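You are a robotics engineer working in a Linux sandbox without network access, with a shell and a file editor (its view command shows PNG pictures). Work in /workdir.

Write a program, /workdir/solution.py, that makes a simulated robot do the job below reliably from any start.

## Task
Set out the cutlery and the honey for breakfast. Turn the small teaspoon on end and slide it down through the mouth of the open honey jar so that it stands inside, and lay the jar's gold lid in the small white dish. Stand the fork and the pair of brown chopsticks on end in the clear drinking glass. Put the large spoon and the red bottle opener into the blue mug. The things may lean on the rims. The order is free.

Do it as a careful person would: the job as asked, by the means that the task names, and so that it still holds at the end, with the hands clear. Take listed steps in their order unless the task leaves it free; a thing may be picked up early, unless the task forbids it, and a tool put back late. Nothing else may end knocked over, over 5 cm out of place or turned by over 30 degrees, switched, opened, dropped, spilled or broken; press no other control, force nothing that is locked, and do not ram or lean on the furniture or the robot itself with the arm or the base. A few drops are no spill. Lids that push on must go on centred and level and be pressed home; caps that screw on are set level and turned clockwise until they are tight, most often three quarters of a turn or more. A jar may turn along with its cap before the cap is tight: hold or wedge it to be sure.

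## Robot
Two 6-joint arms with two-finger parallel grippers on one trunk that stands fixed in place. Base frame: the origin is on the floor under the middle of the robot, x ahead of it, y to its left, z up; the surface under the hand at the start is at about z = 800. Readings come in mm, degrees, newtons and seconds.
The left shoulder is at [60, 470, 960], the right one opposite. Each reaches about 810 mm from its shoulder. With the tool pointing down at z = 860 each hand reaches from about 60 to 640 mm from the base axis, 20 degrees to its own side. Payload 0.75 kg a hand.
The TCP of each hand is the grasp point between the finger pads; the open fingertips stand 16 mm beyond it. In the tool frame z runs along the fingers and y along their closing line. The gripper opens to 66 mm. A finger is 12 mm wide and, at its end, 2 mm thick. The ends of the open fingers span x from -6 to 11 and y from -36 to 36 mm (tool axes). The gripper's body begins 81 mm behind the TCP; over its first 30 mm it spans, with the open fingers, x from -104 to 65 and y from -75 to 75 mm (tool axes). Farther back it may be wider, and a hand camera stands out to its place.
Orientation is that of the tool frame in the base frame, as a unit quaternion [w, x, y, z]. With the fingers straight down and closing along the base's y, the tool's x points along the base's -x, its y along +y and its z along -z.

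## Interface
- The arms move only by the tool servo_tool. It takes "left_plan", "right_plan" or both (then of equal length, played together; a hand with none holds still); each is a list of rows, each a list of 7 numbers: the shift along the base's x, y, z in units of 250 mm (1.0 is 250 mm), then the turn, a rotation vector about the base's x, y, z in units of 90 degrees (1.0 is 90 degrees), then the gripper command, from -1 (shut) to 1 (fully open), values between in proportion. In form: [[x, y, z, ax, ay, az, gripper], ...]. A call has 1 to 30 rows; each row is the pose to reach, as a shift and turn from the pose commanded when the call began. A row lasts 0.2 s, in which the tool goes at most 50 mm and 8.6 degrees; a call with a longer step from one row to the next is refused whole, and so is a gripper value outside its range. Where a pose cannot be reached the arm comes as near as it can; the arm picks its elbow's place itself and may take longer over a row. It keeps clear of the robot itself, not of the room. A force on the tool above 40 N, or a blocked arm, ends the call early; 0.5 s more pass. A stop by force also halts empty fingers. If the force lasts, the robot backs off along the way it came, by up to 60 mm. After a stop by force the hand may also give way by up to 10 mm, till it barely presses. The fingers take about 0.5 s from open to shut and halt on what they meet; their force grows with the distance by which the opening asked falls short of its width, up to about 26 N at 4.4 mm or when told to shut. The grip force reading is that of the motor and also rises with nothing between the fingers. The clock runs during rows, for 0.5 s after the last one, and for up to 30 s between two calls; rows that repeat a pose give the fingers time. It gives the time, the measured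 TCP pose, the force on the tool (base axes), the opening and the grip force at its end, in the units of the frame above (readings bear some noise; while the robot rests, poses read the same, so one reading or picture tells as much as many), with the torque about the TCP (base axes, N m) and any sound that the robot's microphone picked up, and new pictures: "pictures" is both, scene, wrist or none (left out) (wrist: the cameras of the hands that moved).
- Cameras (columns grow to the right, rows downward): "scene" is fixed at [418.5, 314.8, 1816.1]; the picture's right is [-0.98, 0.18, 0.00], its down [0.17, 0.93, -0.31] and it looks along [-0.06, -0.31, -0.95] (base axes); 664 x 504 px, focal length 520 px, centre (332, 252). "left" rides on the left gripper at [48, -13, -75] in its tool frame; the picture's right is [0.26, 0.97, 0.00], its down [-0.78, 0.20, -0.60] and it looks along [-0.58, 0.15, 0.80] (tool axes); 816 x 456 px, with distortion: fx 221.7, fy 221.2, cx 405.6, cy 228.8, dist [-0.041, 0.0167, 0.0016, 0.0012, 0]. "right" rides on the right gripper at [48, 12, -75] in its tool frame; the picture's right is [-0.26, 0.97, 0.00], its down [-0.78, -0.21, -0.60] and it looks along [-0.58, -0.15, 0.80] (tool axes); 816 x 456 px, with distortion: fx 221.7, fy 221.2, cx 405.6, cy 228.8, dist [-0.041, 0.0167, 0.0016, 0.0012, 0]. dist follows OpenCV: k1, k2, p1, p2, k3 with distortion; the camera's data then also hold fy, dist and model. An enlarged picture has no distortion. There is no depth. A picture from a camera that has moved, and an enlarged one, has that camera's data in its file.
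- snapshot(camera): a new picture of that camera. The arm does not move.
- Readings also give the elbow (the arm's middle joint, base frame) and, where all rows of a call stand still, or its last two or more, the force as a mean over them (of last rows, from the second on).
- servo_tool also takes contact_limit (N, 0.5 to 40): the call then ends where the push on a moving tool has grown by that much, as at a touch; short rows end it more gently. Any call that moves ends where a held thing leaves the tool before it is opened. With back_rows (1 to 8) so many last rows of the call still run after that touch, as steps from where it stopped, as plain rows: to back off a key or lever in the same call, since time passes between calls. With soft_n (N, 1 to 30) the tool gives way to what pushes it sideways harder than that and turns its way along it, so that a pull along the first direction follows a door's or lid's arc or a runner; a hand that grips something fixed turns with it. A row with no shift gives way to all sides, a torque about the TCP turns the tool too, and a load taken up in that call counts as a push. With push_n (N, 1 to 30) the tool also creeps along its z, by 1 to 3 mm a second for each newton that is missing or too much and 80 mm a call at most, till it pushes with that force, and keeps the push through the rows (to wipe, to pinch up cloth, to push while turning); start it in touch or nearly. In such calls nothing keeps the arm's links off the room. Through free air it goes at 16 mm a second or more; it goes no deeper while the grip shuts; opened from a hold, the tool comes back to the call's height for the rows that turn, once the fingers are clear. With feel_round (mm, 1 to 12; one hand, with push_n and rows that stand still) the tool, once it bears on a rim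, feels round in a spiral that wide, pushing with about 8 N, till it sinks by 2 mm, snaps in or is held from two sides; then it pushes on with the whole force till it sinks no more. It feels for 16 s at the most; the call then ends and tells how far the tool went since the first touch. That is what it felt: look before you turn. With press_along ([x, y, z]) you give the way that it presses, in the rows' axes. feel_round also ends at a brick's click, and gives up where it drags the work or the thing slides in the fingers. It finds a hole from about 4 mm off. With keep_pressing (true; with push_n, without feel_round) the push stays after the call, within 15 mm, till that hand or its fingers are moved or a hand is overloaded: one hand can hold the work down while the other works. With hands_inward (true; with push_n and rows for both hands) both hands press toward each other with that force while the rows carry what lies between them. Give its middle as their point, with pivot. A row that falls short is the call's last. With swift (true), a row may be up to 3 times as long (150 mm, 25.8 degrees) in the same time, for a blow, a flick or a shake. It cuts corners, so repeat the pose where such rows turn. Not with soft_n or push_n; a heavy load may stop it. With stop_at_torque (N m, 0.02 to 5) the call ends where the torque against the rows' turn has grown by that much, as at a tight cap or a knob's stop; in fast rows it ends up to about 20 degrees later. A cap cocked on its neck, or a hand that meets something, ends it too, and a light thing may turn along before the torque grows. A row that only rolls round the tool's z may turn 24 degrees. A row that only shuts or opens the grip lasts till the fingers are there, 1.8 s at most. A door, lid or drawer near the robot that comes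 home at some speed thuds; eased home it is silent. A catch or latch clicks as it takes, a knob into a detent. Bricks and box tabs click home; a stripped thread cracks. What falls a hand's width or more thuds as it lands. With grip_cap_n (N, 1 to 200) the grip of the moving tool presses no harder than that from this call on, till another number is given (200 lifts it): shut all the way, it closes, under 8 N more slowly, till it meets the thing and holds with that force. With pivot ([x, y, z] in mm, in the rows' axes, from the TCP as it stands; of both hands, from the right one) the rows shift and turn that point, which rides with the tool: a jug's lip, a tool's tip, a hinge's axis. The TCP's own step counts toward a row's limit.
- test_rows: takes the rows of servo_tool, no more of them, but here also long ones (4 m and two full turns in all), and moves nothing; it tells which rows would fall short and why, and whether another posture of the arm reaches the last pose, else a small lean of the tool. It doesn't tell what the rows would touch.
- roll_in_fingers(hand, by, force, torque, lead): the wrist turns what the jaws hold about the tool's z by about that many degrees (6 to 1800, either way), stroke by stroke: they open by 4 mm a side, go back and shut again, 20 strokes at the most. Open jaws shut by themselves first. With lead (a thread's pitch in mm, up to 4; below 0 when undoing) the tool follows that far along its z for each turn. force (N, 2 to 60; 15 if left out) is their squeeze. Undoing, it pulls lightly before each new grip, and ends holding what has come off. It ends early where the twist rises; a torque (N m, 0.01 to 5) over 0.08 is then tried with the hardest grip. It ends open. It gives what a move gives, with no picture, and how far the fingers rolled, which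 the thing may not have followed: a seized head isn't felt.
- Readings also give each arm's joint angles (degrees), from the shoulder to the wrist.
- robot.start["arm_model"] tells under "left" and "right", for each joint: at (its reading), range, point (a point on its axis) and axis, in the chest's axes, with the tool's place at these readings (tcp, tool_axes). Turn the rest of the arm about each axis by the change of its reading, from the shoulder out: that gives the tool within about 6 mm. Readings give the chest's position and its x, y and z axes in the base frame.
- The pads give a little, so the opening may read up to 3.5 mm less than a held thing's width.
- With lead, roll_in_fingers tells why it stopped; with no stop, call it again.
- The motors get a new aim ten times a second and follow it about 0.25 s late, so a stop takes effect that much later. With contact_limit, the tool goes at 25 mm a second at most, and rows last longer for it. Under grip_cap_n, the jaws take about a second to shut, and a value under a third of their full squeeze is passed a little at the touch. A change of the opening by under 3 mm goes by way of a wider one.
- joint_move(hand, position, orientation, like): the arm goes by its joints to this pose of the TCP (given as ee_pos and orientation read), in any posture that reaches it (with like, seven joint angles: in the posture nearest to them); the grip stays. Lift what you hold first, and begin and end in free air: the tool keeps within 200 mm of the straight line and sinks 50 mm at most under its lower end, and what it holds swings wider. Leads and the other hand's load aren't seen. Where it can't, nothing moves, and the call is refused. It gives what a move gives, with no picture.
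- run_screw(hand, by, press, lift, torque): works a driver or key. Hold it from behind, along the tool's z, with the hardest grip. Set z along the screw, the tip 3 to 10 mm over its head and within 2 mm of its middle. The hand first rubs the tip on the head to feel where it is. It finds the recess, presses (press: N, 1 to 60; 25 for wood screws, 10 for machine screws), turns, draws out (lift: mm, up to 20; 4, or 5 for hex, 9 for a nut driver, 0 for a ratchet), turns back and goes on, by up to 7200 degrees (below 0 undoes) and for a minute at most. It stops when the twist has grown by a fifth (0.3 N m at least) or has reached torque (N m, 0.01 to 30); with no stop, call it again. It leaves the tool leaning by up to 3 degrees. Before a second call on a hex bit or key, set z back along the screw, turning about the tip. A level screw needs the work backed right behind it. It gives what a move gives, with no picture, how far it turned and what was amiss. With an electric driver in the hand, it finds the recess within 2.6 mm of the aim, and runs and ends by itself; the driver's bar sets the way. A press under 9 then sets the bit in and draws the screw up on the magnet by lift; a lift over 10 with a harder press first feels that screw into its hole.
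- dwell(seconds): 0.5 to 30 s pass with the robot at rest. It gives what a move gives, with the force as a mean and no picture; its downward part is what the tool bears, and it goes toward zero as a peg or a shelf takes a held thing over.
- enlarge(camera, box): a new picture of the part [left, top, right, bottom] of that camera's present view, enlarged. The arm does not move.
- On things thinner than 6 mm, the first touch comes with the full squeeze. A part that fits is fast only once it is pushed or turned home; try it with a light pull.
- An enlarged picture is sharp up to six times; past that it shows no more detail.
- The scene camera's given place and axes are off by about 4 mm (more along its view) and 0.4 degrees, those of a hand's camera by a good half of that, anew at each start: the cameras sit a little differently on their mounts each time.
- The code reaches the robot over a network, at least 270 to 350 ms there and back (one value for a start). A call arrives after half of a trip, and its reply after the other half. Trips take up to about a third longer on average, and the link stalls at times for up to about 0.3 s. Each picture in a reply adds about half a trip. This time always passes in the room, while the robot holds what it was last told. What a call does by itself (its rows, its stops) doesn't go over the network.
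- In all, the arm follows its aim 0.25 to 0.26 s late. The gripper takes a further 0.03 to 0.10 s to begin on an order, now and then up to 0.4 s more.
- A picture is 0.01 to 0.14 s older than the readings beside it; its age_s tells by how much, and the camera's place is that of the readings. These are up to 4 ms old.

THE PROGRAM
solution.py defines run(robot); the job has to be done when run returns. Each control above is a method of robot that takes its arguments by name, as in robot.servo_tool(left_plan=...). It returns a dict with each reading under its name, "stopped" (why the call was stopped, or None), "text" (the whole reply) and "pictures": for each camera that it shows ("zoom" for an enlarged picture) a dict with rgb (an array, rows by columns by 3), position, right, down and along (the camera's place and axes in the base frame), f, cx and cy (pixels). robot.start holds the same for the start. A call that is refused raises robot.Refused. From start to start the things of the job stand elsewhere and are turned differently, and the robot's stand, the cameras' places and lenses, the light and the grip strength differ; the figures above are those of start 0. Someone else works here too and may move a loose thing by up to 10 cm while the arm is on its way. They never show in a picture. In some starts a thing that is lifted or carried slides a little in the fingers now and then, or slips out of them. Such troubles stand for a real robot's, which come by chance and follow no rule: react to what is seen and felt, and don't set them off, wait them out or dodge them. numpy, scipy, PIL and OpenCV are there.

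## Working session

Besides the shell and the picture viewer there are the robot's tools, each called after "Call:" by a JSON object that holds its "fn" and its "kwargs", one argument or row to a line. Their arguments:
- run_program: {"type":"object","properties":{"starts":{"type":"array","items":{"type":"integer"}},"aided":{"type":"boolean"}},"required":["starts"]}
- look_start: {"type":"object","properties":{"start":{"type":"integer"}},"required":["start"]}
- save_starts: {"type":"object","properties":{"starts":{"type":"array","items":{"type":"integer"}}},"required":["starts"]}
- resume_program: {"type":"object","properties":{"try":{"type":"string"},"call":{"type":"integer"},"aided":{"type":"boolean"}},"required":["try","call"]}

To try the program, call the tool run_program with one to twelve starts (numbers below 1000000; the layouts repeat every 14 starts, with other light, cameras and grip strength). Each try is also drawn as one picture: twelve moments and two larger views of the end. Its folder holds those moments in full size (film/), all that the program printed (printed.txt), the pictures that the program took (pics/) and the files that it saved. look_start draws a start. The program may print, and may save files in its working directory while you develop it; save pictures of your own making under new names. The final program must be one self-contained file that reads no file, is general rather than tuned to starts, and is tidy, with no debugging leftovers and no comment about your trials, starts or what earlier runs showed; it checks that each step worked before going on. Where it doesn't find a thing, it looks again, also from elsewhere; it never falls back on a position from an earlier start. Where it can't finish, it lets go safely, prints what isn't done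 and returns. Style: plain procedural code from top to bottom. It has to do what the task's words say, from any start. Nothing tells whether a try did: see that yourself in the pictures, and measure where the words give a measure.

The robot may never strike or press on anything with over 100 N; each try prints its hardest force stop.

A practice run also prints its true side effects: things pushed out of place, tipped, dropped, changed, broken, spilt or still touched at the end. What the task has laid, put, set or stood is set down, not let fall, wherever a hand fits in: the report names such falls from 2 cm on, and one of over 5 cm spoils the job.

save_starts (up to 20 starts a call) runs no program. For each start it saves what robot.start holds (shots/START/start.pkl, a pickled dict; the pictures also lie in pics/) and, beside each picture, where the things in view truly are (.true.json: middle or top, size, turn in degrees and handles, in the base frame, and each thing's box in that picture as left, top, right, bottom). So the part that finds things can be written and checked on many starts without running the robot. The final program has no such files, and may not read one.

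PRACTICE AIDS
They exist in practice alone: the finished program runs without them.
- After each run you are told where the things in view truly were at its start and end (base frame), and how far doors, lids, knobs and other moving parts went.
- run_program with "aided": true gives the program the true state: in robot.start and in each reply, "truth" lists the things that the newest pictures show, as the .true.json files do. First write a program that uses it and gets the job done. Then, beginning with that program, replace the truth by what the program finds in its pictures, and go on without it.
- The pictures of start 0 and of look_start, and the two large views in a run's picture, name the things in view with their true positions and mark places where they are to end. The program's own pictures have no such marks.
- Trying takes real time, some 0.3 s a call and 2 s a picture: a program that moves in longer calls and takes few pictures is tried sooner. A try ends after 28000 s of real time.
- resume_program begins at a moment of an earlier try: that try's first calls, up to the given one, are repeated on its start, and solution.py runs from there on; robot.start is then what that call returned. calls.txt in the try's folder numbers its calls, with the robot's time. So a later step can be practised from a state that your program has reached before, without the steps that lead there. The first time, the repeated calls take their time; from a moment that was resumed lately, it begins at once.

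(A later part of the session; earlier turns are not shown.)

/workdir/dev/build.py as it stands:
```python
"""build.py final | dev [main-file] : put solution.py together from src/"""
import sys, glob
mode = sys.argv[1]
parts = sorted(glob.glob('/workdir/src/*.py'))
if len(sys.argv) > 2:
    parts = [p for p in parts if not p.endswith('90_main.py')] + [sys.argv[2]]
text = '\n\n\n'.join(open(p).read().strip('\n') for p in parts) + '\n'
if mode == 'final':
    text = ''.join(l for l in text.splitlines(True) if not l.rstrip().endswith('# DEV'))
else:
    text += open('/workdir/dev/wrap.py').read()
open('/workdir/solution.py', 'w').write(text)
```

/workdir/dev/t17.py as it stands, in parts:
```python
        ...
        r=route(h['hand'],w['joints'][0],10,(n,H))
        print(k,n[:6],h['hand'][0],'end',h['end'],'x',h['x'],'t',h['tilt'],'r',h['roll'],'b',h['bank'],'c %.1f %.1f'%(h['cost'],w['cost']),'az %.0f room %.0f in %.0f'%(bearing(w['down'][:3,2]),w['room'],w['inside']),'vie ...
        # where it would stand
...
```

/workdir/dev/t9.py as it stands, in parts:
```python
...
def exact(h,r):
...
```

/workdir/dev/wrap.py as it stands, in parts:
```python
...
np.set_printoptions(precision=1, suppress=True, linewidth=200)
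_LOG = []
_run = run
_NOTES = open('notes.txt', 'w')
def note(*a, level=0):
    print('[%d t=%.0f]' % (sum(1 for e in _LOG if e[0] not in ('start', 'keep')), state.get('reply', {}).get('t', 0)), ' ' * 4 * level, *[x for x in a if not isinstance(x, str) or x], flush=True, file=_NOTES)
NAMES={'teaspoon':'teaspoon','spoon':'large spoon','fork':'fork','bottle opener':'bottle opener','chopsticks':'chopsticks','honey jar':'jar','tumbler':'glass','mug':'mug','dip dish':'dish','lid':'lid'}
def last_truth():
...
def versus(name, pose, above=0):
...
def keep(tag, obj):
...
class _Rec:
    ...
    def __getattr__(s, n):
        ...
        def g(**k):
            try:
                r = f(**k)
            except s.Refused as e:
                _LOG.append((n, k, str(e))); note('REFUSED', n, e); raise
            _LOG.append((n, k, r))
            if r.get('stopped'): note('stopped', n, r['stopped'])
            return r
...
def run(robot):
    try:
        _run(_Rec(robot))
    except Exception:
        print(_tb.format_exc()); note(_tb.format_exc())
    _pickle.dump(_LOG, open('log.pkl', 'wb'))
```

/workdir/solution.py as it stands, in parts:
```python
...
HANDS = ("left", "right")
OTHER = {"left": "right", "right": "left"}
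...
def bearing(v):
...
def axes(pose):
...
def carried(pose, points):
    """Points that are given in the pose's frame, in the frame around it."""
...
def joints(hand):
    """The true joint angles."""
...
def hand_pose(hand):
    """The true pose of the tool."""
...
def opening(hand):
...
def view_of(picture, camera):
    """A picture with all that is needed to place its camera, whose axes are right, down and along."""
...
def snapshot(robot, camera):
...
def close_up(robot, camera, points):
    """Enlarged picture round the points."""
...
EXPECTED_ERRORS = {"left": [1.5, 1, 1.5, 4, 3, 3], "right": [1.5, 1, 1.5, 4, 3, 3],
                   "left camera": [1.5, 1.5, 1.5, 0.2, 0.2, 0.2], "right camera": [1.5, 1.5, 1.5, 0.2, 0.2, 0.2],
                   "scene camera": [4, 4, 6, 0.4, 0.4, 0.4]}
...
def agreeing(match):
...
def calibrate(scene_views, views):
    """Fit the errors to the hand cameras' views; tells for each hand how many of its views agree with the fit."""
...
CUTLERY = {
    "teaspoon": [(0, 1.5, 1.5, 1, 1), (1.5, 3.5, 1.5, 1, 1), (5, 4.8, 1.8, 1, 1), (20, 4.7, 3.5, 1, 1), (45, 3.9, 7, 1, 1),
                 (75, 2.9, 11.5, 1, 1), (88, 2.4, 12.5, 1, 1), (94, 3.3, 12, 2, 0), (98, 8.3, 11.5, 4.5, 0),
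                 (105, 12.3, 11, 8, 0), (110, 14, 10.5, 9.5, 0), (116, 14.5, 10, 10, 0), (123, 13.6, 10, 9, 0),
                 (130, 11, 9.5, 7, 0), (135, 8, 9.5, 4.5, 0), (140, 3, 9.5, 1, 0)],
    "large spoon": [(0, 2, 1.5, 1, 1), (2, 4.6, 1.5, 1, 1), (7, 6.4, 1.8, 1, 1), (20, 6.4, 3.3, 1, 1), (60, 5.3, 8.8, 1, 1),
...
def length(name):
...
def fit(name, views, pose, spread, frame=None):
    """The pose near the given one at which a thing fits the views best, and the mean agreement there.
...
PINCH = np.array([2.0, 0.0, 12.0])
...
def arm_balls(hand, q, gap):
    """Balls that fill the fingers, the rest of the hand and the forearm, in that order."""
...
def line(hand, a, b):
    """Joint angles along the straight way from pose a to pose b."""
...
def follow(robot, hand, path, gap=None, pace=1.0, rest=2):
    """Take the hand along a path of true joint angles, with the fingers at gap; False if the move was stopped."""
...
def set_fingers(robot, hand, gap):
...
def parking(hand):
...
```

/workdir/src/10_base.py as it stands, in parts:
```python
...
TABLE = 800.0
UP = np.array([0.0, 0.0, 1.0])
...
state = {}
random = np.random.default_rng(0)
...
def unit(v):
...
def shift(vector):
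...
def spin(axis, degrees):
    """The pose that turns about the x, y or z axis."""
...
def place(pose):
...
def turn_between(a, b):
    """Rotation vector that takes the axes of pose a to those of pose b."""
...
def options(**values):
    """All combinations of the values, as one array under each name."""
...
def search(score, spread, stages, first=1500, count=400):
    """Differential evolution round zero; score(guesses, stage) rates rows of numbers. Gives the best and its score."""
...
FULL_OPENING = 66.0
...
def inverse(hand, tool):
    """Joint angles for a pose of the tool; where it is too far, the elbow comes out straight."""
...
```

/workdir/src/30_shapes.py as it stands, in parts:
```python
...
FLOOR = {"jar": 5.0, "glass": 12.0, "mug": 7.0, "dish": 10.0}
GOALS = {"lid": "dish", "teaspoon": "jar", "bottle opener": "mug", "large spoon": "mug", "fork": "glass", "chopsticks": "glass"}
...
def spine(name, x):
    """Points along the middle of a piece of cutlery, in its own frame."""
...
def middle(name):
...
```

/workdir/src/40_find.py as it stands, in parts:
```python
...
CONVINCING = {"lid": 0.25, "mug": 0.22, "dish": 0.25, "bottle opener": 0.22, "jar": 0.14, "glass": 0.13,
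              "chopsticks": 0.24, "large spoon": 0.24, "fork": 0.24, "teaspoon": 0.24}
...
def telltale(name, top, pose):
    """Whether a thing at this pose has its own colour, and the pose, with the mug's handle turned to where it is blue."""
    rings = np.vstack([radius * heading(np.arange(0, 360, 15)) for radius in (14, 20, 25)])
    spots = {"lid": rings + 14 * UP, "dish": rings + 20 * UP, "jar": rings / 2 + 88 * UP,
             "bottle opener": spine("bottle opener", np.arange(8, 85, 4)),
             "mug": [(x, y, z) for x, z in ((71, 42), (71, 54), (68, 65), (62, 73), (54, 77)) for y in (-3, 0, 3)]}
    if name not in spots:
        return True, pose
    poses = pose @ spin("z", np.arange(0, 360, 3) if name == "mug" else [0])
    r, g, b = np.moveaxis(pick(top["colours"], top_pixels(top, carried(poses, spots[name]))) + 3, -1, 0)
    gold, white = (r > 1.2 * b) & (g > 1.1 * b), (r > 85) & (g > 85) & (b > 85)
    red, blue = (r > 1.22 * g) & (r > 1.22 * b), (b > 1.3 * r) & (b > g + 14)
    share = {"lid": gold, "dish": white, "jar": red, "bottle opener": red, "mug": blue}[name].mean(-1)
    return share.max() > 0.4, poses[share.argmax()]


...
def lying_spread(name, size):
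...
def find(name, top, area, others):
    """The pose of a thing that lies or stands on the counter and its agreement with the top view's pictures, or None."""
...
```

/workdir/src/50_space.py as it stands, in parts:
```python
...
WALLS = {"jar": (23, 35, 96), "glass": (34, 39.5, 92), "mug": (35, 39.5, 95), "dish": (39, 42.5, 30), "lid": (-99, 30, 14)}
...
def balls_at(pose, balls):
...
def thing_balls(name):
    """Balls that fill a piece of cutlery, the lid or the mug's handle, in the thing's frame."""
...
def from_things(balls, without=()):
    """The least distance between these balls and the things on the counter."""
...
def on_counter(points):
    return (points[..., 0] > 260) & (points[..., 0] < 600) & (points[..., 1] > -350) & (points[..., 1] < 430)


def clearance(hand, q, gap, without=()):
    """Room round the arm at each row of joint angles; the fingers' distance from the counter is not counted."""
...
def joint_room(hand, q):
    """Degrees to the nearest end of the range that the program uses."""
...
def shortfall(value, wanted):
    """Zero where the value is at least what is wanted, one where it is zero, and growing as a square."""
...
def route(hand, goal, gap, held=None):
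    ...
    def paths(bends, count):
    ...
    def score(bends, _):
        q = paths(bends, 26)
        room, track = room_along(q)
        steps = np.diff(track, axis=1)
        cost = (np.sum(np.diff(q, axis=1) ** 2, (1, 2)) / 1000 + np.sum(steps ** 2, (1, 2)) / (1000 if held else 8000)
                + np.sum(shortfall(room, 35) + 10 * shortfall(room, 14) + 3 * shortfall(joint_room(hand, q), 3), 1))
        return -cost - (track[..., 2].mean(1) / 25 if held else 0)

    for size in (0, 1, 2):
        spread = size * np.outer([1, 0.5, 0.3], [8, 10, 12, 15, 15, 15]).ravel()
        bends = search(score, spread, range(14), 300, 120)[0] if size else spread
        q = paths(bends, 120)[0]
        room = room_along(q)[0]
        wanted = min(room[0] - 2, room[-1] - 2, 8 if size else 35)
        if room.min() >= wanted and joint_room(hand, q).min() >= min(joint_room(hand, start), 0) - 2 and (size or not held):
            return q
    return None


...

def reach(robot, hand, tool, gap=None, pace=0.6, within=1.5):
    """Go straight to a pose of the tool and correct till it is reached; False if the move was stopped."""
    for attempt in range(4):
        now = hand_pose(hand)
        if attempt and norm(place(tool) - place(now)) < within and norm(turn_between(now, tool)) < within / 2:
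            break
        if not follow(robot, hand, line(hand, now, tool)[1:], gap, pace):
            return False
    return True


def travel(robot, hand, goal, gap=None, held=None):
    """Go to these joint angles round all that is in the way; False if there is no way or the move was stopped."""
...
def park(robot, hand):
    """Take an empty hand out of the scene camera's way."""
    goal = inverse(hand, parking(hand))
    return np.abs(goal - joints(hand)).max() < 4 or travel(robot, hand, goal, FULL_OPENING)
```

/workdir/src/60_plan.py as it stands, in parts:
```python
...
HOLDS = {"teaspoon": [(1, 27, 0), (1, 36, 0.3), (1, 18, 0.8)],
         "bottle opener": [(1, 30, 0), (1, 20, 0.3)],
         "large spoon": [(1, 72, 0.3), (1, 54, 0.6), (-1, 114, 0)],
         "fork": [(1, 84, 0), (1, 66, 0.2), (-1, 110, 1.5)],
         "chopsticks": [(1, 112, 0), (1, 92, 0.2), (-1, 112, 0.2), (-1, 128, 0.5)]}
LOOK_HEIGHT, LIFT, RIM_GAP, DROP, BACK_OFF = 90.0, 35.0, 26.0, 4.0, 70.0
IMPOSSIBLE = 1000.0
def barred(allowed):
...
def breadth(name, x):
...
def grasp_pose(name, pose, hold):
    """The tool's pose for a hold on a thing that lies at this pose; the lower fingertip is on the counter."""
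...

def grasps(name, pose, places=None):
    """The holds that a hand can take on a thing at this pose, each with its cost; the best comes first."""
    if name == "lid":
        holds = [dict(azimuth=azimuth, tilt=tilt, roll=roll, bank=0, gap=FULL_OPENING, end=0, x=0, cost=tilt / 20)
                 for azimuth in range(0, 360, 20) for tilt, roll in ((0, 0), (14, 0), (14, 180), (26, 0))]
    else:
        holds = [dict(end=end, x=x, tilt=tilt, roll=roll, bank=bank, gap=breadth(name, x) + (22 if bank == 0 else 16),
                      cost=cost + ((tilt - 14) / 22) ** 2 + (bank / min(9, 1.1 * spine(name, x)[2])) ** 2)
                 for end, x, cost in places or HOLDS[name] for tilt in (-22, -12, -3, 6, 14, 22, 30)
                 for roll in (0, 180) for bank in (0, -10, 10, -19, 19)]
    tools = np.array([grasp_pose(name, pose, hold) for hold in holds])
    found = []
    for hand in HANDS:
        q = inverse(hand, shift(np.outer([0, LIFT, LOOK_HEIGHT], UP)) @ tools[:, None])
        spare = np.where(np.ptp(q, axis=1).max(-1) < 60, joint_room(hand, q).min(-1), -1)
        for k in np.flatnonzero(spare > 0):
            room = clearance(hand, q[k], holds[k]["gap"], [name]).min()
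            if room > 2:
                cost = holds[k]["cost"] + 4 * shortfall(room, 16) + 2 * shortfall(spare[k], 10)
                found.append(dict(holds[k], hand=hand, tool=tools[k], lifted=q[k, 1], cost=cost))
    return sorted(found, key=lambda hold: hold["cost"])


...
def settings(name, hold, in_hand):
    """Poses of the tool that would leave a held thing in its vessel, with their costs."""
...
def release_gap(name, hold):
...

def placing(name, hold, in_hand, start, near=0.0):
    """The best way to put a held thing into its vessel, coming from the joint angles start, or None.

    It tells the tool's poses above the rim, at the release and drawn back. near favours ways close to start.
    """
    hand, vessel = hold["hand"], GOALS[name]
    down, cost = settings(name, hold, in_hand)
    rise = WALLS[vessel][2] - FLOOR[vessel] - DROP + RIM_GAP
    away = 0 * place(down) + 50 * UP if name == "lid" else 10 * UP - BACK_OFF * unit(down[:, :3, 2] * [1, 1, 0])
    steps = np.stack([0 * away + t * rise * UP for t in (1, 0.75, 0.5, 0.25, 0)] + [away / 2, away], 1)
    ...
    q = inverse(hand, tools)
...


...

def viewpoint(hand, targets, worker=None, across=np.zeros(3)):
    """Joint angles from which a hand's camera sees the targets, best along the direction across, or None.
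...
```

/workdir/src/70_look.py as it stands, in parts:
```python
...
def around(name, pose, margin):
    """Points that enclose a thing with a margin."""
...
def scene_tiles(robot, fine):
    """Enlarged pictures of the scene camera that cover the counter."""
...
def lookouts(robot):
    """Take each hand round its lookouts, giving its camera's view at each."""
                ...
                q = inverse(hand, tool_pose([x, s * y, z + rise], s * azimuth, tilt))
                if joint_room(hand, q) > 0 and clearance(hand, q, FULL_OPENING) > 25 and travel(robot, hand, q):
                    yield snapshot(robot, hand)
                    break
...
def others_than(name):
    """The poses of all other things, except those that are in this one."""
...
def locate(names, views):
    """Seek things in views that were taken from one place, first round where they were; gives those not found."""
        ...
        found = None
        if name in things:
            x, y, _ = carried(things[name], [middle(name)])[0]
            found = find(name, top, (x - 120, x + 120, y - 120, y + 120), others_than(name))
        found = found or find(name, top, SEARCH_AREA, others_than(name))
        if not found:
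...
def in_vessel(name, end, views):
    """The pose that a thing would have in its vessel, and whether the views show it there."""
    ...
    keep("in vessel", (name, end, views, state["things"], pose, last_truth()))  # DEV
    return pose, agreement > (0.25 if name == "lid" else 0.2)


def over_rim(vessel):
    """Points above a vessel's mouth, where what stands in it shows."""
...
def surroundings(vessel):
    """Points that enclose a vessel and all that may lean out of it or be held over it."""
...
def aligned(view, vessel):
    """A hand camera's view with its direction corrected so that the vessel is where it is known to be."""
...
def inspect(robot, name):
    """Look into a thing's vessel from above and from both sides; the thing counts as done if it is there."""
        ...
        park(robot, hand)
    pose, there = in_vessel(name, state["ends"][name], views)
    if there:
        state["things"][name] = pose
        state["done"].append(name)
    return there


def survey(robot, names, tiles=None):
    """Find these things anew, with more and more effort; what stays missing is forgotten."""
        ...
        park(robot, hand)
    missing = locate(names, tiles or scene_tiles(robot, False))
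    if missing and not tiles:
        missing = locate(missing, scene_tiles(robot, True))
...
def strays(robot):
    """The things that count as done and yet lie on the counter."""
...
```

```bash
cd /workdir && cp -r src /tmp/src_008 && python3 - <<'EOF'
import re
def sub(path, old, new, count=1):
    s = open(path).read()
    assert s.count(old) >= 1, (path, old)
    open(path, 'w').write(s.replace(old, new, count))

# ---- planning
p = 'src/60_plan.py'
sub(p, '''        holds = [dict(end=end, x=x, tilt=tilt, roll=roll, bank=bank, gap=breadth(name, x) + (22 if bank == 0 else 16),
                      cost=cost + ((tilt - 14) / 22) ** 2 + (bank / min(9, 1.1 * spine(name, x)[2])) ** 2)
                 for end, x, cost in places or HOLDS[name] for tilt in (-22, -12, -3, 6, 14, 22, 30)
                 for roll in (0, 180) for bank in (0, -10, 10, -19, 19)]
''', '''        # Banking lifts one fingertip, which would then miss a thin part that lies low.
        holds = [dict(end=end, x=x, tilt=tilt, roll=roll, bank=bank, gap=breadth(name, x) + (22 if bank == 0 else 16),
                      cost=cost + ((tilt - 14) / 22) ** 2 + (bank / min(9, 1.1 * spine(name, x)[2])) ** 2)
                 for end, x, cost in places or HOLDS[name] for tilt in (-22, -12, -3, 6, 14, 22, 30)
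                 for roll in (0, 180) for bank in (0, -10, 10, -19, 19)
                 if abs(bank) <= (19 if spine(name, x)[2] >= 8 else 10 if name == "chopsticks" else 0)]
''')
sub(p, '''        for k in np.flatnonzero(spare > 0):
            room = clearance(hand, q[k], holds[k]["gap"], [name]).min()
            if room > 2:
                cost = holds[k]["cost"] + 4 * shortfall(room, 16) + 2 * shortfall(spare[k], 10)
                found.append(dict(holds[k], hand=hand, tool=tools[k], lifted=q[k, 1], cost=cost))
''', '''        for gap in {hold["gap"] for hold in holds}:
            ok = np.flatnonzero((spare > 0) & [hold["gap"] == gap for hold in holds])
            for k, room in zip(ok, clearance(hand, q[ok], gap, [name]).min(-1)):
                if room > 4:
                    cost = holds[k]["cost"] + 4 * shortfall(room, 16) + 2 * shortfall(spare[k], 10)
                    found.append(dict(holds[k], hand=hand, tool=tools[k], lifted=q[k, 1], cost=cost))
''')
s = open(p).read()
a, b = s.index('def placing('), s.index('def viewpoint(')
s = s[:a] + '''def placing(name, hold, in_hand, start, near=0.0, limit=IMPOSSIBLE):
    """The best way to put a held thing into its vessel, coming from the joint angles start, or None.

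    It tells the tool's poses above the rim, at the release and drawn back. near favours ways close to start.
    """
    hand, vessel = hold["hand"], GOALS[name]
    down, cost = settings(name, hold, in_hand)
    rise = WALLS[vessel][2] - FLOOR[vessel] - DROP + RIM_GAP
    away = 0 * place(down) + 50 * UP if name == "lid" else 10 * UP - BACK_OFF * unit(down[:, :3, 2] * [1, 1, 0])
    steps = np.stack([0 * away + t * rise * UP for t in (1, 0.75, 0.5, 0.25, 0)] + [away / 2, away], 1)
    tools = shift(steps) @ down[:, None]
    q = inverse(hand, tools)
    spare, change = joint_room(hand, q).min(-1), norm(q[:, 0] - start, axis=-1)
    cost = (cost + 2 * shortfall(spare, 10) + (change / 170) ** 2 + near * change
            + barred((spare > 0) & (np.abs(np.diff(q, axis=1)).max((1, 2)) < 25)))
    best = None
    for part in np.array_split(np.argsort(cost), len(cost) // 80 + 1):
        if cost[part[0]] >= limit:
            break
        inside = from_things(balls_at(tools[part, :5] @ in_hand, thing_balls(name)), [name]).min(-1)
        cost[part] += 5 * shortfall(inside, 12) + barred(inside > -3)
        part = part[cost[part] < limit]
        room = clearance(hand, q[part], release_gap(name, hold), [name, vessel] if name == "lid" else [name]).min(-1)
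        cost[part] += 5 * shortfall(room, 18) + barred(room > 1)
        if cost[part].min(initial=limit) < limit:
            k = part[cost[part].argmin()]
            best, limit = {"above": tools[k, 0], "down": tools[k, 4], "back": tools[k, 6], "joints": q[k], "cost": cost[k]}, cost[k]
            best["room"] = room[cost[part].argmin()]  # DEV
    return best


def best_plan(name, pose, count=40):
    """The cheapest pair of a hold and a placing for a thing that lies at this pose, or None."""
    best, limit = None, IMPOSSIBLE
    for hold in grasps(name, pose)[:count]:
        if hold["cost"] > limit - 1:
            break
        way = placing(name, hold, inv(hold["tool"]) @ pose, hold["lifted"], limit=limit - hold["cost"])
        if way:
            limit = hold["cost"] + way["cost"]
            best = {"hold": hold, "way": way, "cost": limit}
    return best


def better_place(name, hold):
    """A free place on the counter where a thing can be laid with this hold, and from which it can be served; or None."""
    o = options(x=np.arange(290, 500, 30), y=np.arange(-330, 400, 40), yaw=np.arange(0, 360, 30))
    poses = shift(np.c_[o["x"], o["y"], 0 * o["x"] + TABLE]) @ spin("z", o["yaw"]) @ shift(-middle(name) * [1, 1, 0])
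    balls = balls_at(poses, thing_balls(name))
    free = (from_things(balls, [name]) > 25) & on_counter(balls[..., :3]).all(-1)
    q = inverse(hold["hand"], shift(np.outer([0, LOOK_HEIGHT], UP)) @ (poses @ inv(state["things"][name]) @ hold["tool"])[:, None])
    ok = np.flatnonzero(free & (joint_room(hold["hand"], q).min(-1) > 3))
    ok = ok[clearance(hold["hand"], q[ok], hold["gap"], [name]).min(-1) > 8]
    found = []
    for k in random.permutation(ok)[:40]:
        plan = best_plan(name, poses[k], 6)
        if plan:
            found.append((plan["cost"] + (norm(q[k, 1] - hold["lifted"]) / 100) ** 2, k))
        if len(found) == 8:
            break
    return poses[min(found)[1]] if found else None


''' + s[b:]
open(p, 'w').write(s)

# ---- free space
p = 'src/50_space.py'
sub(p, '''    return (points[..., 0] > 260) & (points[..., 0] < 600) & (points[..., 1] > -350) & (points[..., 1] < 430)
''', '''    """Which points lie within the stretch of the counter on which the things were first seen."""
    low, high = state["stretch"]
    return np.all((points[..., :2] > low) & (points[..., :2] < high), -1)
''')
sub(p, 'q = paths(bends, 26)', 'q = paths(bends, 22)')
sub(p, 'search(score, spread, range(14), 300, 120)[0]', 'search(score, spread, range(6 + 4 * size), 200 * size, 80 * size)[0]')
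sub(p, 'def reach(robot, hand, tool, gap=None, pace=0.6, within=1.5):', 'def reach(robot, hand, tool, gap=None, pace=0.6, within=3.0):')
sub(p, 'norm(turn_between(now, tool)) < within / 2', 'norm(turn_between(now, tool)) < within * 0.6')
sub(p, 'or travel(robot, hand, goal, FULL_OPENING)', 'or travel(robot, hand, goal)')
EOF
grep -n "room\|inside" dev/t17.py | head -3; sed -i "s/'az %.0f room %.0f in %.0f'%(bearing(w\['down'\]\[:3,2\]),w\['room'\],w\['inside'\])/'az %.0f room %.0f'%(bearing(w['down'][:3,2]),w['room'])/" dev/t17.py
export OMP_NUM_THREADS=1; (python3 dev/t17.py 0 1 2 3 4 5 6 > /tmp/a.txt 2>&1 & python3 dev/t17.py 7 8 9 10 11 12 13 > /tmp/b.txt 2>&1; wait); cat /tmp/a.txt /tmp/b.txt
```

```text
22:        print(k,n[:6],h['hand'][0],'end',h['end'],'x',h['x'],'t',h['tilt'],'r',h['roll'],'b',h['bank'],'c %.1f %.1f'%(h['cost'],w['cost']),'az %.0f room %.0f in %.0f'%(bearing(w['down'][:3,2]),w['room'],w['inside']),'view' if v is not None else 'NOVIEW','' if r is not None else 'NOROUTE','%.1fs %.1fs'%(t1,time.time()-t))
0 lid l end 0 x 0 t 0 r 0 b 0 c 0.0 0.3 az 0 room 55 view  0.1s 2.2s
0 teaspoon NONE 0 [ 525.6 -103.4  800. ] 115.0 [593. -22. 800.]
0 bottle r end 1 x 30 t 14 r 0 b 0 c 0.0 0.5 az 0 room 19 view  0.2s 2.2s
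0 large  r end -1 x 114 t 22 r 180 b 0 c 0.1 5.2 az 63 room 15 view  7.6s 2.1s
0 fork l end 1 x 84 t 14 r 0 b 0 c 0.0 0.3 az 0 room 24 view  0.3s 2.0s
0 chopst l end 1 x 112 t 14 r 180 b 0 c 0.1 4.0 az -113 room 15 view  6.3s 2.0s
1 lid l end 0 x 0 t 0 r 0 b 0 c 0.0 0.2 az 15 room 55 view  0.0s 1.3s
1 teaspo r end 1 x 27 t 6 r 180 b 0 c 0.1 2.2 az 50 room 17 view  0.5s 2.5s
1 bottle r end 1 x 30 t 14 r 0 b 0 c 0.0 0.5 az -13 room 19 view  0.2s 1.9s
1 large  r end -1 x 114 t 14 r 180 b 0 c 0.0 5.0 az -25 room 14 view  7.5s 1.9s
1 fork l end 1 x 84 t 14 r 0 b 0 c 0.0 0.3 az 0 room 24 view  0.2s 1.9s
1 chopst r end 1 x 92 t 22 r 180 b 0 c 0.5 3.8 az 12 room 23 view  5.5s 2.4s
2 lid l end 0 x 0 t 0 r 0 b 0 c 0.0 0.3 az 20 room 55 view  0.1s 2.4s
2 teaspo r end 1 x 27 t 14 r 180 b 0 c 0.0 0.7 az -0 room 22 view  0.1s 1.7s
2 bottle r end 1 x 30 t 14 r 0 b 0 c 0.0 0.6 az -12 room 19 view  0.2s 1.9s
2 large  r end -1 x 114 t 6 r 180 b -10 c 1.4 5.0 az -25 room 15 view  6.3s 2.1s
2 fork l end 1 x 84 t 14 r 0 b 0 c 0.0 0.3 az 0 room 24 view  0.2s 2.1s
2 chopst l end 1 x 92 t 22 r 180 b 0 c 0.3 3.9 az -13 room 23 view  4.0s 1.8s
3 lid l end 0 x 0 t 0 r 0 b 0 c 0.0 0.3 az 15 room 55 view  0.0s 1.6s
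3 teaspoon NONE 0 [430.  70. 800.] -90.0 [509.  34. 800.]
3 bottle r end 1 x 30 t 14 r 180 b 0 c 0.0 1.0 az -0 room 23 view  0.2s 1.9s
3 large  r end -1 x 114 t 14 r 180 b 0 c 0.0 7.8 az -13 room 9 view  3.6s 2.0s
3 fork l end -1 x 110 t 14 r 0 b 0 c 1.5 0.2 az 0 room 25 view  0.2s 1.8s
3 chopst l end 1 x 92 t 14 r 180 b 0 c 0.2 1.9 az -113 room 23 view  3.2s 1.6s
4 lid l end 0 x 0 t 0 r 0 b 0 c 0.0 0.3 az 35 room 55 view  0.1s 1.5s
4 teaspo r end 1 x 27 t 14 r 180 b 0 c 0.0 0.8 az 75 room 15 view  0.1s 2.0s
4 bottle r end 1 x 30 t 14 r 0 b 0 c 0.0 0.4 az -12 room 19 view  0.1s 1.8s
4 large  r end -1 x 114 t 22 r 180 b 0 c 0.1 5.2 az -25 room 15 view  5.7s 1.3s
4 fork l end 1 x 84 t 14 r 0 b 0 c 0.0 0.3 az -13 room 24 view  0.1s 1.3s
4 chopst l end 1 x 92 t 14 r 0 b 0 c 0.2 3.8 az 0 room 22 view  3.5s 1.3s
5 lid l end 0 x 0 t 0 r 0 b 0 c 0.0 0.3 az 0 room 48 view  0.0s 1.4s
5 teaspo r end 1 x 27 t 22 r 180 b 0 c 0.1 0.9 az 63 room 15 view  0.1s 1.9s
5 bottle r end 1 x 30 t 14 r 0 b 0 c 0.0 0.4 az 0 room 19 view  0.1s 1.8s
5 large  r end -1 x 114 t 6 r 180 b -10 c 1.4 5.6 az -12 room 15 view  6.5s 1.6s
5 fork l end 1 x 84 t 6 r 180 b 0 c 0.2 0.3 az -100 room 23 view  0.2s 1.4s
5 chopst l end 1 x 112 t 14 r 180 b 0 c 0.0 4.0 az 12 room 15 view  3.4s 2.1s
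6 lid l end 0 x 0 t 0 r 0 b 0 c 0.0 0.3 az 15 room 53 view  0.0s 1.8s
6 teaspo r end 1 x 27 t 14 r 180 b 0 c 0.0 0.8 az -0 room 22 view  0.1s 1.7s
6 bottle r end 1 x 30 t 14 r 0 b 0 c 0.0 0.7 az 63 room 19 view  0.2s 2.0s
6 large  r end -1 x 114 t 14 r 180 b 10 c 1.2 5.1 az 75 room 16 view  7.1s 1.8s
6 fork l end -1 x 110 t 14 r 0 b 0 c 1.5 0.3 az 0 room 25 view  0.2s 1.3s
6 chopst l end 1 x 112 t 14 r 180 b 0 c 0.0 1.9 az -13 room 25 view  2.5s 1.9s
7 lid l end 0 x 0 t 0 r 0 b 0 c 0.0 0.3 az 15 room 55 view  0.1s 2.0s
7 teaspo l end 1 x 27 t 14 r 0 b 0 c 0.0 0.7 az 0 room 19 view  0.1s 2.8s
7 bottle r end 1 x 30 t 14 r 0 b 0 c 0.0 0.6 az 63 room 19 view  0.2s 2.4s
7 large  r end -1 x 114 t 14 r 180 b 0 c 0.0 5.0 az 75 room 14 view  8.5s 2.3s
7 fork l end 1 x 84 t 14 r 0 b 0 c 0.0 0.3 az 0 room 24 view  0.3s 2.3s
7 chopst l end 1 x 92 t 14 r 0 b 0 c 0.2 3.8 az 13 room 22 view  6.2s 1.9s
8 lid l end 0 x 0 t 0 r 0 b 0 c 0.0 0.2 az 15 room 55 view  0.1s 1.7s
8 teaspo r end 1 x 27 t 22 r 0 b 0 c 1.6 0.9 az -0 room 22 view  0.2s 1.7s
8 bottle r end 1 x 30 t 14 r 0 b 0 c 0.0 0.5 az 50 room 19 view  0.1s 2.4s
8 large  r end -1 x 114 t 14 r 180 b 0 c 0.0 5.3 az -0 room 20 view  8.1s 2.0s
8 fork l end 1 x 84 t 14 r 0 b 0 c 0.0 0.3 az 0 room 24 view  0.3s 2.3s
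8 chopst r end 1 x 92 t 14 r 0 b 0 c 0.2 3.8 az 12 room 22 view  4.6s 2.3s
9 lid l end 0 x 0 t 0 r 0 b 0 c 0.0 0.3 az 15 room 55 view  0.1s 1.9s
9 teaspo r end 1 x 27 t -3 r 180 b 0 c 1.1 2.3 az -12 room 8 view  0.4s 1.9s
9 bottle r end 1 x 30 t 6 r 180 b 0 c 0.3 0.6 az -13 room 18 view  0.2s 1.9s
9 large  r end -1 x 114 t 14 r 180 b 0 c 0.0 5.0 az -25 room 14 view  6.7s 1.9s
9 fork l end 1 x 84 t 14 r 0 b 0 c 0.0 0.4 az -13 room 24 view  0.2s 2.0s
9 chopst r end 1 x 92 t 6 r 0 b 0 c 0.3 3.9 az 0 room 21 view  5.2s 2.5s
10 lid l end 0 x 0 t 0 r 0 b 0 c 0.0 0.3 az 15 room 55 view  0.1s 1.6s
10 teaspoon NONE 6 [507.1  22.4 800. ] -111.0 [577.  32. 800.]
10 bottle r end 1 x 30 t 14 r 0 b 0 c 0.0 0.5 az -12 room 19 view  0.1s 1.7s
10 large  r end -1 x 114 t 14 r 0 b 0 c 0.0 4.9 az -25 room 14 view  5.2s 1.8s
10 fork l end 1 x 66 t 22 r 180 b -10 c 1.6 0.3 az -63 room 42 view  0.2s 1.5s
10 chopst l end 1 x 112 t 14 r 180 b 0 c 0.0 3.8 az -88 room 28 view  4.0s 1.3s
11 lid l end 0 x 0 t 0 r 0 b 0 c 0.0 0.3 az 15 room 55 view  0.0s 1.3s
11 teaspo r end 1 x 27 t 22 r 180 b 0 c 0.6 0.9 az 63 room 19 view  0.2s 1.7s
11 bottle r end 1 x 30 t 14 r 0 b 0 c 0.0 0.5 az 50 room 19 view  0.1s 1.3s
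11 large  r end -1 x 114 t 14 r 180 b 0 c 0.0 5.2 az -13 room 14 view  5.0s 1.3s
11 fork l end -1 x 110 t 14 r 0 b 0 c 1.5 0.3 az 0 room 25 view  0.1s 1.4s
11 chopst l end 1 x 112 t 14 r 0 b 0 c 0.0 1.9 az -12 room 25 view  1.9s 2.7s
12 lid l end 0 x 0 t 0 r 0 b 0 c 0.0 0.2 az 15 room 55 view  0.1s 1.5s
12 teaspo r end 1 x 27 t 14 r 180 b 0 c 0.0 0.8 az 63 room 18 view  0.1s 1.4s
12 bottle r end 1 x 30 t 14 r 180 b 0 c 0.0 0.6 az -13 room 19 view  0.1s 1.3s
12 large  r end -1 x 114 t 6 r 180 b 0 c 0.1 5.3 az -25 room 14 view  6.7s 1.4s
12 fork l end 1 x 84 t 14 r 0 b 0 c 0.0 0.4 az -88 room 24 view  0.1s 1.7s
12 chopst l end 1 x 112 t 14 r 180 b 0 c 0.0 4.0 az 25 room 15 view  4.0s 2.0s
13 lid l end 0 x 0 t 0 r 0 b 0 c 0.0 0.3 az 15 room 55 view  0.1s 1.3s
13 teaspo r end 1 x 27 t 14 r 0 b 0 c 0.0 0.7 az 13 room 19 view  0.1s 1.6s
13 bottle r end 1 x 30 t 14 r 0 b 0 c 0.0 0.4 az -12 room 19 view  0.1s 1.9s
13 large  r end 1 x 54 t 22 r 180 b 0 c 1.1 8.0 az 63 room 10 view  6.0s 1.4s
13 fork l end 1 x 84 t 14 r 0 b 0 c 0.0 0.3 az 0 room 24 view  0.2s 2.0s
13 chopst l end 1 x 112 t 14 r 0 b 0 c 0.0 4.1 az 13 room 14 view  3.6s 1.8s
```

```bash
cd /workdir && python3 - <<'EOF'
def sub(path, old, new, count=1):
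    s = open(path).read()
    assert s.count(old) >= 1, (path, old)
    open(path, 'w').write(s.replace(old, new, count))

p = 'src/40_find.py'
sub(p, '''    spots = {"lid": rings + 14 * UP, "dish": rings + 20 * UP, "jar": rings / 2 + 88 * UP,
''', '''    spots = {"lid": rings + 14 * UP, "dish": rings + 20 * UP, "jar": rings / 2 + 88 * UP, "glass": rings + 10 * UP,
''')
sub(p, '''    share = {"lid": gold, "dish": white, "jar": red, "bottle opener": red, "mug": blue}[name].mean(-1)
''', '''    share = {"lid": gold, "dish": white, "jar": red, "glass": g < 150, "bottle opener": red, "mug": blue}[name].mean(-1)
''')

p = 'src/70_look.py'
sub(p, '''        if name in things:
            x, y, _ = carried(things[name], [middle(name)])[0]
            found = find(name, top, (x - 120, x + 120, y - 120, y + 120), others_than(name))
''', '''        if name in things and name in FLOOR:
            found = fit(name, views, things[name], lying_spread(name, 3))
            note("again", name, "%.2f" % found[1], level=1)  # DEV
            found = found if found[1] > CONVINCING[name] else None
        if name in things and not found:
            x, y, _ = carried(things[name], [middle(name)])[0]
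            found = find(name, top, (x - 120, x + 120, y - 120, y + 120), others_than(name))
''')
sub(p, '''    return pose, agreement > (0.25 if name == "lid" else 0.2)
''', '''    return pose, agreement > (0.25 if name == "lid" else 0.14 if "before" in views[0] else 0.22)
''')
sub(p, '''    pose, there = in_vessel(name, state["ends"][name], views)
    if there:
        state["things"][name] = pose
        state["done"].append(name)
    return there
''', '''    pose, there = in_vessel(name, state["ends"][name], views)
    if there:
        state["things"][name] = pose
        state["done"].append(name)
    return there
''')
EOF
cat > src/90_main.py <<'EOF'
# ---------------------------------------------------------------- handling

NEAR_HEIGHT = 28.0
TRIES = 6


def raised(pose, height):
    return shift(height * UP) @ pose


def go_straight(robot, hand, tool, pace=0.4):
    return follow(robot, hand, line(hand, hand_pose(hand), tool)[1:], pace=pace)


def feel_down(robot, hand, tool, heights, lag):
    """Lower the hand to one height above a pose after another, till it lags behind because it has met something."""
    for height in heights:
        free = go_straight(robot, hand, raised(tool, height), 0.25)
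        note("down", height, place(hand_pose(hand)) - place(tool), state["reply"][hand + "_wrist_force"][2], level=1)  # DEV
        if not free or place(hand_pose(hand))[2] > place(tool)[2] + height + lag:
            break


def holding(hand):
    return state["arms"][hand]["gap"] == 0 and opening(hand) > 1.5


def apart(name, a, b):
    """How far a thing's parts are from one another at two poses."""
    points = thing_balls(name)[:, :3] if name in CUTLERY else np.zeros((1, 3))
    return norm(carried(a, points) - carried(b, points), axis=1).max()


def lowest(name, pose):
    """The lowest point of a thing at this pose."""
    balls = balls_at(pose, thing_balls(name))
    points = balls[:, :3] - balls[:, 3:] * UP
    return points[points[:, 2].argmin()]


def still_there(name, view):
    """Whether a hand's view shows a thing where it was found; its pose is then made more exact."""
    known = state["things"][name]
    pose, agreement = fit(name, [view], known, lying_spread(name, 5))
    other, other_agreement = fit(name, [view], known, [45, 45, 0, 0, 0, 0])
    note("look %.2f wide %.2f at %.0f" % (agreement, other_agreement, apart(name, pose, other)), versus(name, pose))  # DEV
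    keep("look", (name, view, known, pose, last_truth()))  # DEV
    if agreement < CONVINCING[name] or other_agreement > agreement + 0.05 and apart(name, pose, other) > 12:
        return False
    state["things"][name] = pose
    return True


def seen_in_hand(name, hold, views):
    """A held thing's pose in the hand as the views show it, or None. A far slide has to show clearly to be believed."""
    tool = hand_pose(hold["hand"])
    spreads = ([3, 2, 2, 2, 3, 2], [15, 2, 4, 2, 22, 3]) if name in CUTLERY else ([2, 1, 2, 1, 3, 0], [8, 1, 5, 1, 15, 0])
    near, far = (fit(name, views, tool @ hold["in hand"], spread, tool @ shift(PINCH)) for spread in spreads)
    pose, agreement = far if far[1] > near[1] + 0.04 else near
    change = shift(-PINCH) @ inv(tool) @ pose @ inv(hold["in hand"]) @ shift(PINCH)  # DEV
    note("in hand %.2f %.2f" % (near[1], far[1]), opening(hold["hand"]), place(change), turn_between(np.eye(4), change), versus(name, pose))  # DEV
    keep("in hand", (name, views, tool, hold["in hand"], pose, state["things"], last_truth()))  # DEV
    return inv(tool) @ pose if agreement > 0.13 else None


def let_go(robot, hand, gap):
    """Open the fingers and rise."""
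    set_fingers(robot, hand, gap)
    go_straight(robot, hand, raised(hand_pose(hand), 50))


def pick_up(robot, name, hold):
    """Grip a thing and lift it, noting its pose in the hand; on failure the hand is empty."""
    hand, things = hold["hand"], state["things"]
    if not (travel(robot, hand, inverse(hand, raised(hold["tool"], LOOK_HEIGHT)), hold["gap"])
            and still_there(name, close_up(robot, hand, around(name, things[name], 20)))):
        return False
    if not (reach(robot, hand, raised(grasp_pose(name, things[name], hold), NEAR_HEIGHT))
            and still_there(name, snapshot(robot, hand))):
        go_straight(robot, hand, raised(hand_pose(hand), 50))
        return False

    tool = grasp_pose(name, things[name], hold)
    reach(robot, hand, raised(tool, 12), pace=0.3, within=1.5 if name == "lid" else 2.5)
    feel_down(robot, hand, tool, [0] if name == "lid" else [-2, -5, -8], 1.5)
    if place(hand_pose(hand))[2] < place(tool)[2] + 6:
        set_fingers(robot, hand, 0)
    note("shut", opening(hand), round(breadth(name, hold["x"]), 1), place(hand_pose(hand)) - place(tool))  # DEV
    if holding(hand) and max(2, breadth(name, hold["x"]) - 8) < opening(hand) < breadth(name, hold["x"]) + 4:
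        in_hand = inv(hand_pose(hand)) @ things[name]
        hold["in hand"] = shift([0, -carried(in_hand, [spine(name, hold["x"]) if name in CUTLERY else UP])[0, 1], 0]) @ in_hand
        if go_straight(robot, hand, raised(tool, LIFT)) and holding(hand):
            if seen_in_hand(name, hold, [snapshot(robot, hand)]) is not None:
                return True
            feel_down(robot, hand, tool, [8, 3], 3)
    let_go(robot, hand, hold["gap"])
    return False


def lay_down(robot, name, hold, pose):
    """Carry a held thing to a pose on the counter and let it go there; if there is no way, set it down where it is."""
    hand, tool = hold["hand"], grasp_pose(name, pose, hold)
    hanging = max(0, TABLE - lowest(name, tool @ hold["in hand"])[2])
    for _ in range(3):
        if not holding(hand):
            return
        if travel(robot, hand, inverse(hand, raised(tool, LIFT + hanging)), held=(name, hold["in hand"])):
            break
        go_straight(robot, hand, raised(hand_pose(hand), 40))
    else:
        tool, hanging = raised(hand_pose(hand), TABLE - lowest(name, hand_pose(hand) @ hold["in hand"])[2]), 0
    height = place(hand_pose(hand))[2] - place(tool)[2]
    feel_down(robot, hand, tool, np.r_[np.arange(height - 18, 12, -12), 8, 2], 5)
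    state["things"][name] = tool @ inv(grasp_pose(name, pose, hold)) @ pose
    let_go(robot, hand, hold["gap"])


def start_watching(robot, name, hold, way):
    """Turn the idle hand's camera on the vessel; gives its view and the scene camera's before the thing comes."""
    hand, vessel = hold["hand"], GOALS[name]
    postures = np.vstack([hold["lifted"], inverse(hand, raised(hold["tool"], LOOK_HEIGHT)), way["joints"][[0, 4, 6]]])
    q = viewpoint(OTHER[hand], over_rim(vessel), arm_balls(hand, postures, 40).reshape(-1, 4), way["down"][:3, 1])
    posted = q is not None and travel(robot, OTHER[hand], q, FULL_OPENING)
    views = [close_up(robot, "scene", surroundings(vessel))]
    pose, agreement = fit(vessel, views, state["things"][vessel], lying_spread(vessel, 2))
    if agreement > CONVINCING[vessel]:
        state["things"][vessel] = pose
    if posted:
        views.append(aligned(close_up(robot, OTHER[hand], surroundings(vessel)), vessel))
    return views


def watch(robot, vessel, before):
    """The same views anew; what counts in them is what has changed."""
    return [dict(close_up(robot, view["camera"], surroundings(vessel)), mount=view["mount"], before=view["rgb"]) for view in before]


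def vessel_in_place(vessel, views):
    plain = [{key: value for key, value in view.items() if key not in ("before", "field")} for view in views]
    pose, agreement = fit(vessel, plain, state["things"][vessel], lying_spread(vessel, 4))
    note("vessel %.2f" % agreement, place(pose) - place(state["things"][vessel]), versus(vessel, pose))  # DEV
    return agreement > 0.8 * CONVINCING[vessel] and norm(place(pose) - place(state["things"][vessel])) < 6


def is_inside(name, pose):
    """Whether a thing at this pose is so deep in its vessel that it can be let go."""
    vessel = GOALS[name]
    point = (place(pose) if name == "lid" else lowest(name, pose)) - place(state["things"][vessel])
    reach, height = (14, 11) if name == "lid" else (WALLS[vessel][0] + 4, 30)
    note("inside", point)  # DEV
    return norm(point[:2]) < reach and point[2] < FLOOR[vessel] + DROP + height


def hover(robot, name, hold, way, before):
    """Hold a thing over its vessel as it is seen to sit in the fingers; gives the way down from there, or None."""
    hand, vessel = hold["hand"], GOALS[name]
    for _ in range(4):
        if not (reach(robot, hand, way["above"], within=4) and holding(hand)):
            return None
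        views = watch(robot, vessel, before)
        seen = seen_in_hand(name, hold, [snapshot(robot, hand)] + (views if name in CUTLERY else []))
        if seen is None or not vessel_in_place(vessel, views):
            return None
        change, hold["in hand"] = apart(name, seen, hold["in hand"]), seen
        way = placing(name, hold, seen, joints(hand), 0.1)
        if not way or change < 12 and apart(name, hand_pose(hand) @ seen, way["above"] @ seen) < 15:
            return way
    return None


def put_in(robot, name, hold, before):
    """Take a held thing to its vessel and leave it there. If that fails, it stays in the hand, unless it slipped out."""
    hand, vessel = hold["hand"], GOALS[name]
    way = placing(name, hold, hold["in hand"], joints(hand))
    if not (way and travel(robot, hand, way["joints"][0], held=(name, hold["in hand"]))):
        return
    for _ in range(3):
        way = hover(robot, name, hold, way, before)
        if not way:
            return
        note("way", "az %.0f cost %.1f room %.0f" % (bearing(way["down"][:3, 2]), way["cost"], way["room"]))  # DEV
        if reach(robot, hand, way["above"], within=2) and reach(robot, hand, raised(way["down"], 30), pace=0.4):
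            feel_down(robot, hand, way["down"], [18, 8, 0], 4)
        if not holding(hand):
            break
        views = watch(robot, vessel, before)
        seen = seen_in_hand(name, hold, [snapshot(robot, hand)] + (views if name in CUTLERY else []))
        hold["in hand"] = hold["in hand"] if seen is None else seen
        if is_inside(name, hand_pose(hand) @ hold["in hand"]) and (name == "lid" or vessel_in_place(vessel, views)):
            break
        go_straight(robot, hand, way["above"])
    else:
        return
    back = shift(place(way["back"]) - place(way["down"])) @ hand_pose(hand)
    set_fingers(robot, hand, release_gap(name, hold))
    go_straight(robot, hand, back)
    state["things"][name], there = in_vessel(name, hold["end"], watch(robot, vessel, before) + [snapshot(robot, hand)])
    if there:
        state["done"].append(name)


def serve(robot, name):
    """One try at getting a thing into its vessel, or at least to a place from which it can be got there."""
    pose = state["things"][name]
    plan = best_plan(name, pose)
    if plan:
        hold = plan["hold"]
        note(name, {k: v for k, v in hold.items() if k in ("hand", "end", "x", "tilt", "roll", "bank")}, "cost %.1f" % plan["cost"])  # DEV
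        before = start_watching(robot, name, hold, plan["way"])
    else:
        hold = next(iter(grasps(name, pose, anywhere=True)), None)
        pose = hold and better_place(name, hold)
        note(name, "no plan", hold and {k: v for k, v in hold.items() if k in ("hand", "end", "x", "tilt", "roll", "bank")}, pose is not None and (place(pose), bearing(pose[:3, 0])))  # DEV
        if pose is None:
            return
    if not pick_up(robot, name, hold):
        return
    state["ends"][name] = hold["end"]
    if plan:
        put_in(robot, name, hold, before)
    if holding(hold["hand"]):
        lay_down(robot, name, hold, state["things"][name] if plan else pose)


# ---------------------------------------------------------------- the job

def get_ready(robot):
    """Bring the arms to a known posture and calibrate them; gives the scene camera's views of the counter."""
    state["lenses"] = {camera: view_of(picture, camera) for camera, picture in robot.start["pictures"].items()}
    for hand in HANDS:
        q = inverse(hand, parking(hand))
        x, y, z, w = Rotation.from_matrix(axes(parking(hand))).as_quat()
        state["reply"] = robot.joint_move(hand=hand, position=place(parking(hand)).tolist(), orientation=[w, x, y, z],
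                                          like=np.insert(q, 2, 0).tolist())
        state["arms"][hand] = {"aim": q, "slack": np.zeros(6), "gap": FULL_OPENING}
    for _ in range(2):
        tiles = scene_tiles(robot, True)
        good = calibrate(tiles, list(lookouts(robot)))
        note("calibrated", [agreeing(m) for m in state["matches"]], state["errors"]["left"], state["errors"]["right"])  # DEV
        keep("errors", state["errors"])  # DEV
        if min(good.values()) >= 3:
            return tiles
    return None


def to_do():
    return [name for name in GOALS if name not in state["done"]]


def needed():
    """The things that still have to be handled and their vessels, in the order in which they are sought."""
    return [name for name in CONVINCING if any(name in (piece, GOALS[piece]) for piece in to_do())]


def lay_the_table(robot):
    tiles = get_ready(robot)
    if not tiles:
        return
    survey(robot, needed(), tiles)
    spots = np.vstack([around(name, pose, 0) for name, pose in state["things"].items()])[:, :2]
    state["stretch"] = spots.min(0), spots.max(0)
    tries = dict.fromkeys(GOALS, 0)
    while any(tries[name] < TRIES for name in to_do()):
        name = min(to_do(), key=lambda name: tries[name] // 3)
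        tries[name] += 1
        if name in state["things"] and GOALS[name] in state["things"]:
            serve(robot, name)
        survey(robot, needed())
        if not to_do():
            for name, pose in strays(robot).items():
                state["things"][name] = pose
                state["done"].remove(name)


def run(robot):
    state.update(reply=robot.start, errors={name: np.zeros(6) for name in EXPECTED_ERRORS}, things={}, done=[], ends={}, arms={})
    try:
        lay_the_table(robot)
    except robot.Refused as refusal:
        print(f"The robot refused a call: {refusal}")
    for name in to_do():
        print(f"Not done: {name} into the {GOALS[name]}.")
    if not to_do():
        print("Done: everything is in its place.")
EOF
python3 - <<'EOF'
def sub(path, old, new, count=1):
    s = open(path).read()
    assert s.count(old) >= 1, (path, old)
    open(path, 'w').write(s.replace(old, new, count))
p='/workdir/src/60_plan.py'
sub(p, '''def grasps(name, pose, places=None):
    """The holds that a hand can take on a thing at this pose, each with its cost; the best comes first."""
''', '''def grasps(name, pose, anywhere=False):
    """The holds that a hand can take on a thing at this pose, each with its cost; the best comes first.

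    With anywhere, they are only meant for moving it on the counter.
    """
''')
sub(p, '''    else:
        # Banking lifts''', '''    else:
        places = [(1, t * length(name), (3 * (t - 0.55)) ** 2) for t in (0.2, 0.3, 0.4, 0.5, 0.58)] if anywhere else HOLDS[name]
        # Banking lifts''')
sub(p, 'for end, x, cost in places or HOLDS[name] for tilt', 'for end, x, cost in places for tilt')
p='/workdir/src/70_look.py'
sub(p, '''    missing = locate(names, tiles or scene_tiles(robot, False))
''', '''    missing = locate(names, tiles or scene_tiles(robot, False)) if names else []
''')
p='/workdir/dev/wrap.py'
sub(p, '''    print('[%d t=%.0f]' % (sum(1 for e in _LOG if e[0] not in ('start', 'keep')), state.get('reply', {}).get('t', 0)),''',
 '''    print('[%d t=%.0f w=%.0f]' % (sum(1 for e in _LOG if e[0] not in ('start', 'keep')), state.get('reply', {}).get('t', 0), _time.time() - _T0),''')
sub(p, '_LOG = []\n', '_LOG = []\n_T0 = _time.time()\n_SPENT = {}\n')
sub(p, '''            try:
                r = f(**k)
''', '''            t0 = _time.time()
            try:
                r = f(**k)
                key = n + k.get('camera', '')[:1]; _SPENT[key] = _SPENT.get(key, np.zeros(2)) + [1, _time.time() - t0]
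''')
sub(p, '''    _pickle.dump(''', '''    note('spent', _SPENT, 'cpu %.0f' % _time.process_time())
    _pickle.dump(''')
EOF
python3 dev/build.py dev && python3 -c "import ast;ast.parse(open('/workdir/solution.py').read())" && export OMP_NUM_THREADS=1 && (python3 dev/t23.py 0 > /tmp/a.txt 2>&1 & python3 dev/t23.py 1 > /tmp/b.txt 2>&1; wait); cat /tmp/a.txt /tmp/b.txt | grep -c "" ; grep -h "MISS\|OFF\|Error" /tmp/a.txt /tmp/b.txt
```

```text
14
```

```bash
cd /workdir && python3 - <<'EOF'
def sub(path, old, new, count=1):
    s = open(path).read()
    assert s.count(old) >= 1, (path, old)
    open(path, 'w').write(s.replace(old, new, count))
p='/workdir/src/90_main.py'
sub(p, '''    if there:
        state["done"].append(name)


def serve''', '''    if there:
        state["done"].append(name)
    else:
        inspect(robot, name)


def serve''')
p='/workdir/src/70_look.py'
sub(p, '''    vessel = GOALS[name]
    views = [close_up(robot, "scene", surroundings(vessel))]
    for hand in HANDS:
        q = viewpoint(hand, over_rim(vessel))
        if q is not None and travel(robot, hand, q):
''', '''    vessel = GOALS[name]
    park_both(robot)
    views = [close_up(robot, "scene", surroundings(vessel))]
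    for hand in HANDS:
        q = viewpoint(hand, over_rim(vessel))
        if q is not None and travel(robot, hand, q, FULL_OPENING):
''')
sub(p, '''    pose, there = in_vessel(name, state["ends"][name], views)
''', '''    pose, there = in_vessel(name, state["ends"].pop(name), views)
''')
sub(p, '''    for hand in HANDS:
        park(robot, hand)
    missing = locate''', '''    park_both(robot)
    missing = locate''')
sub(p, '''    for hand in HANDS:
        park(robot, hand)
    for name in missing:''', '''    park_both(robot)
    for name in missing:''')
sub(p, 'and travel(robot, hand, q):\n                    yield', 'and travel(robot, hand, q, FULL_OPENING):\n                    yield')
p='/workdir/src/50_space.py'
open(p,'a').write('''

def park_both(robot):
    for hand in sorted(HANDS, key=lambda hand: place(hand_pose(hand))[2]):
        park(robot, hand)
''')
EOF
tail -18 src/50_space.py; python3 dev/build.py dev
```

```text
def set_fingers(robot, hand, gap):
    return follow(robot, hand, joints(hand), gap, rest=4)


def parking(hand):
    return tool_pose([270, -SIDE[hand] * 480, 1060], SIDE[hand] * 30, 10)


def park(robot, hand):
    """Take an empty hand out of the scene camera's way."""
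    goal = inverse(hand, parking(hand))
    return np.abs(goal - joints(hand)).max() < 4 or travel(robot, hand, goal)


def park_both(robot):
    for hand in sorted(HANDS, key=lambda hand: place(hand_pose(hand))[2]):
        park(robot, hand)
```

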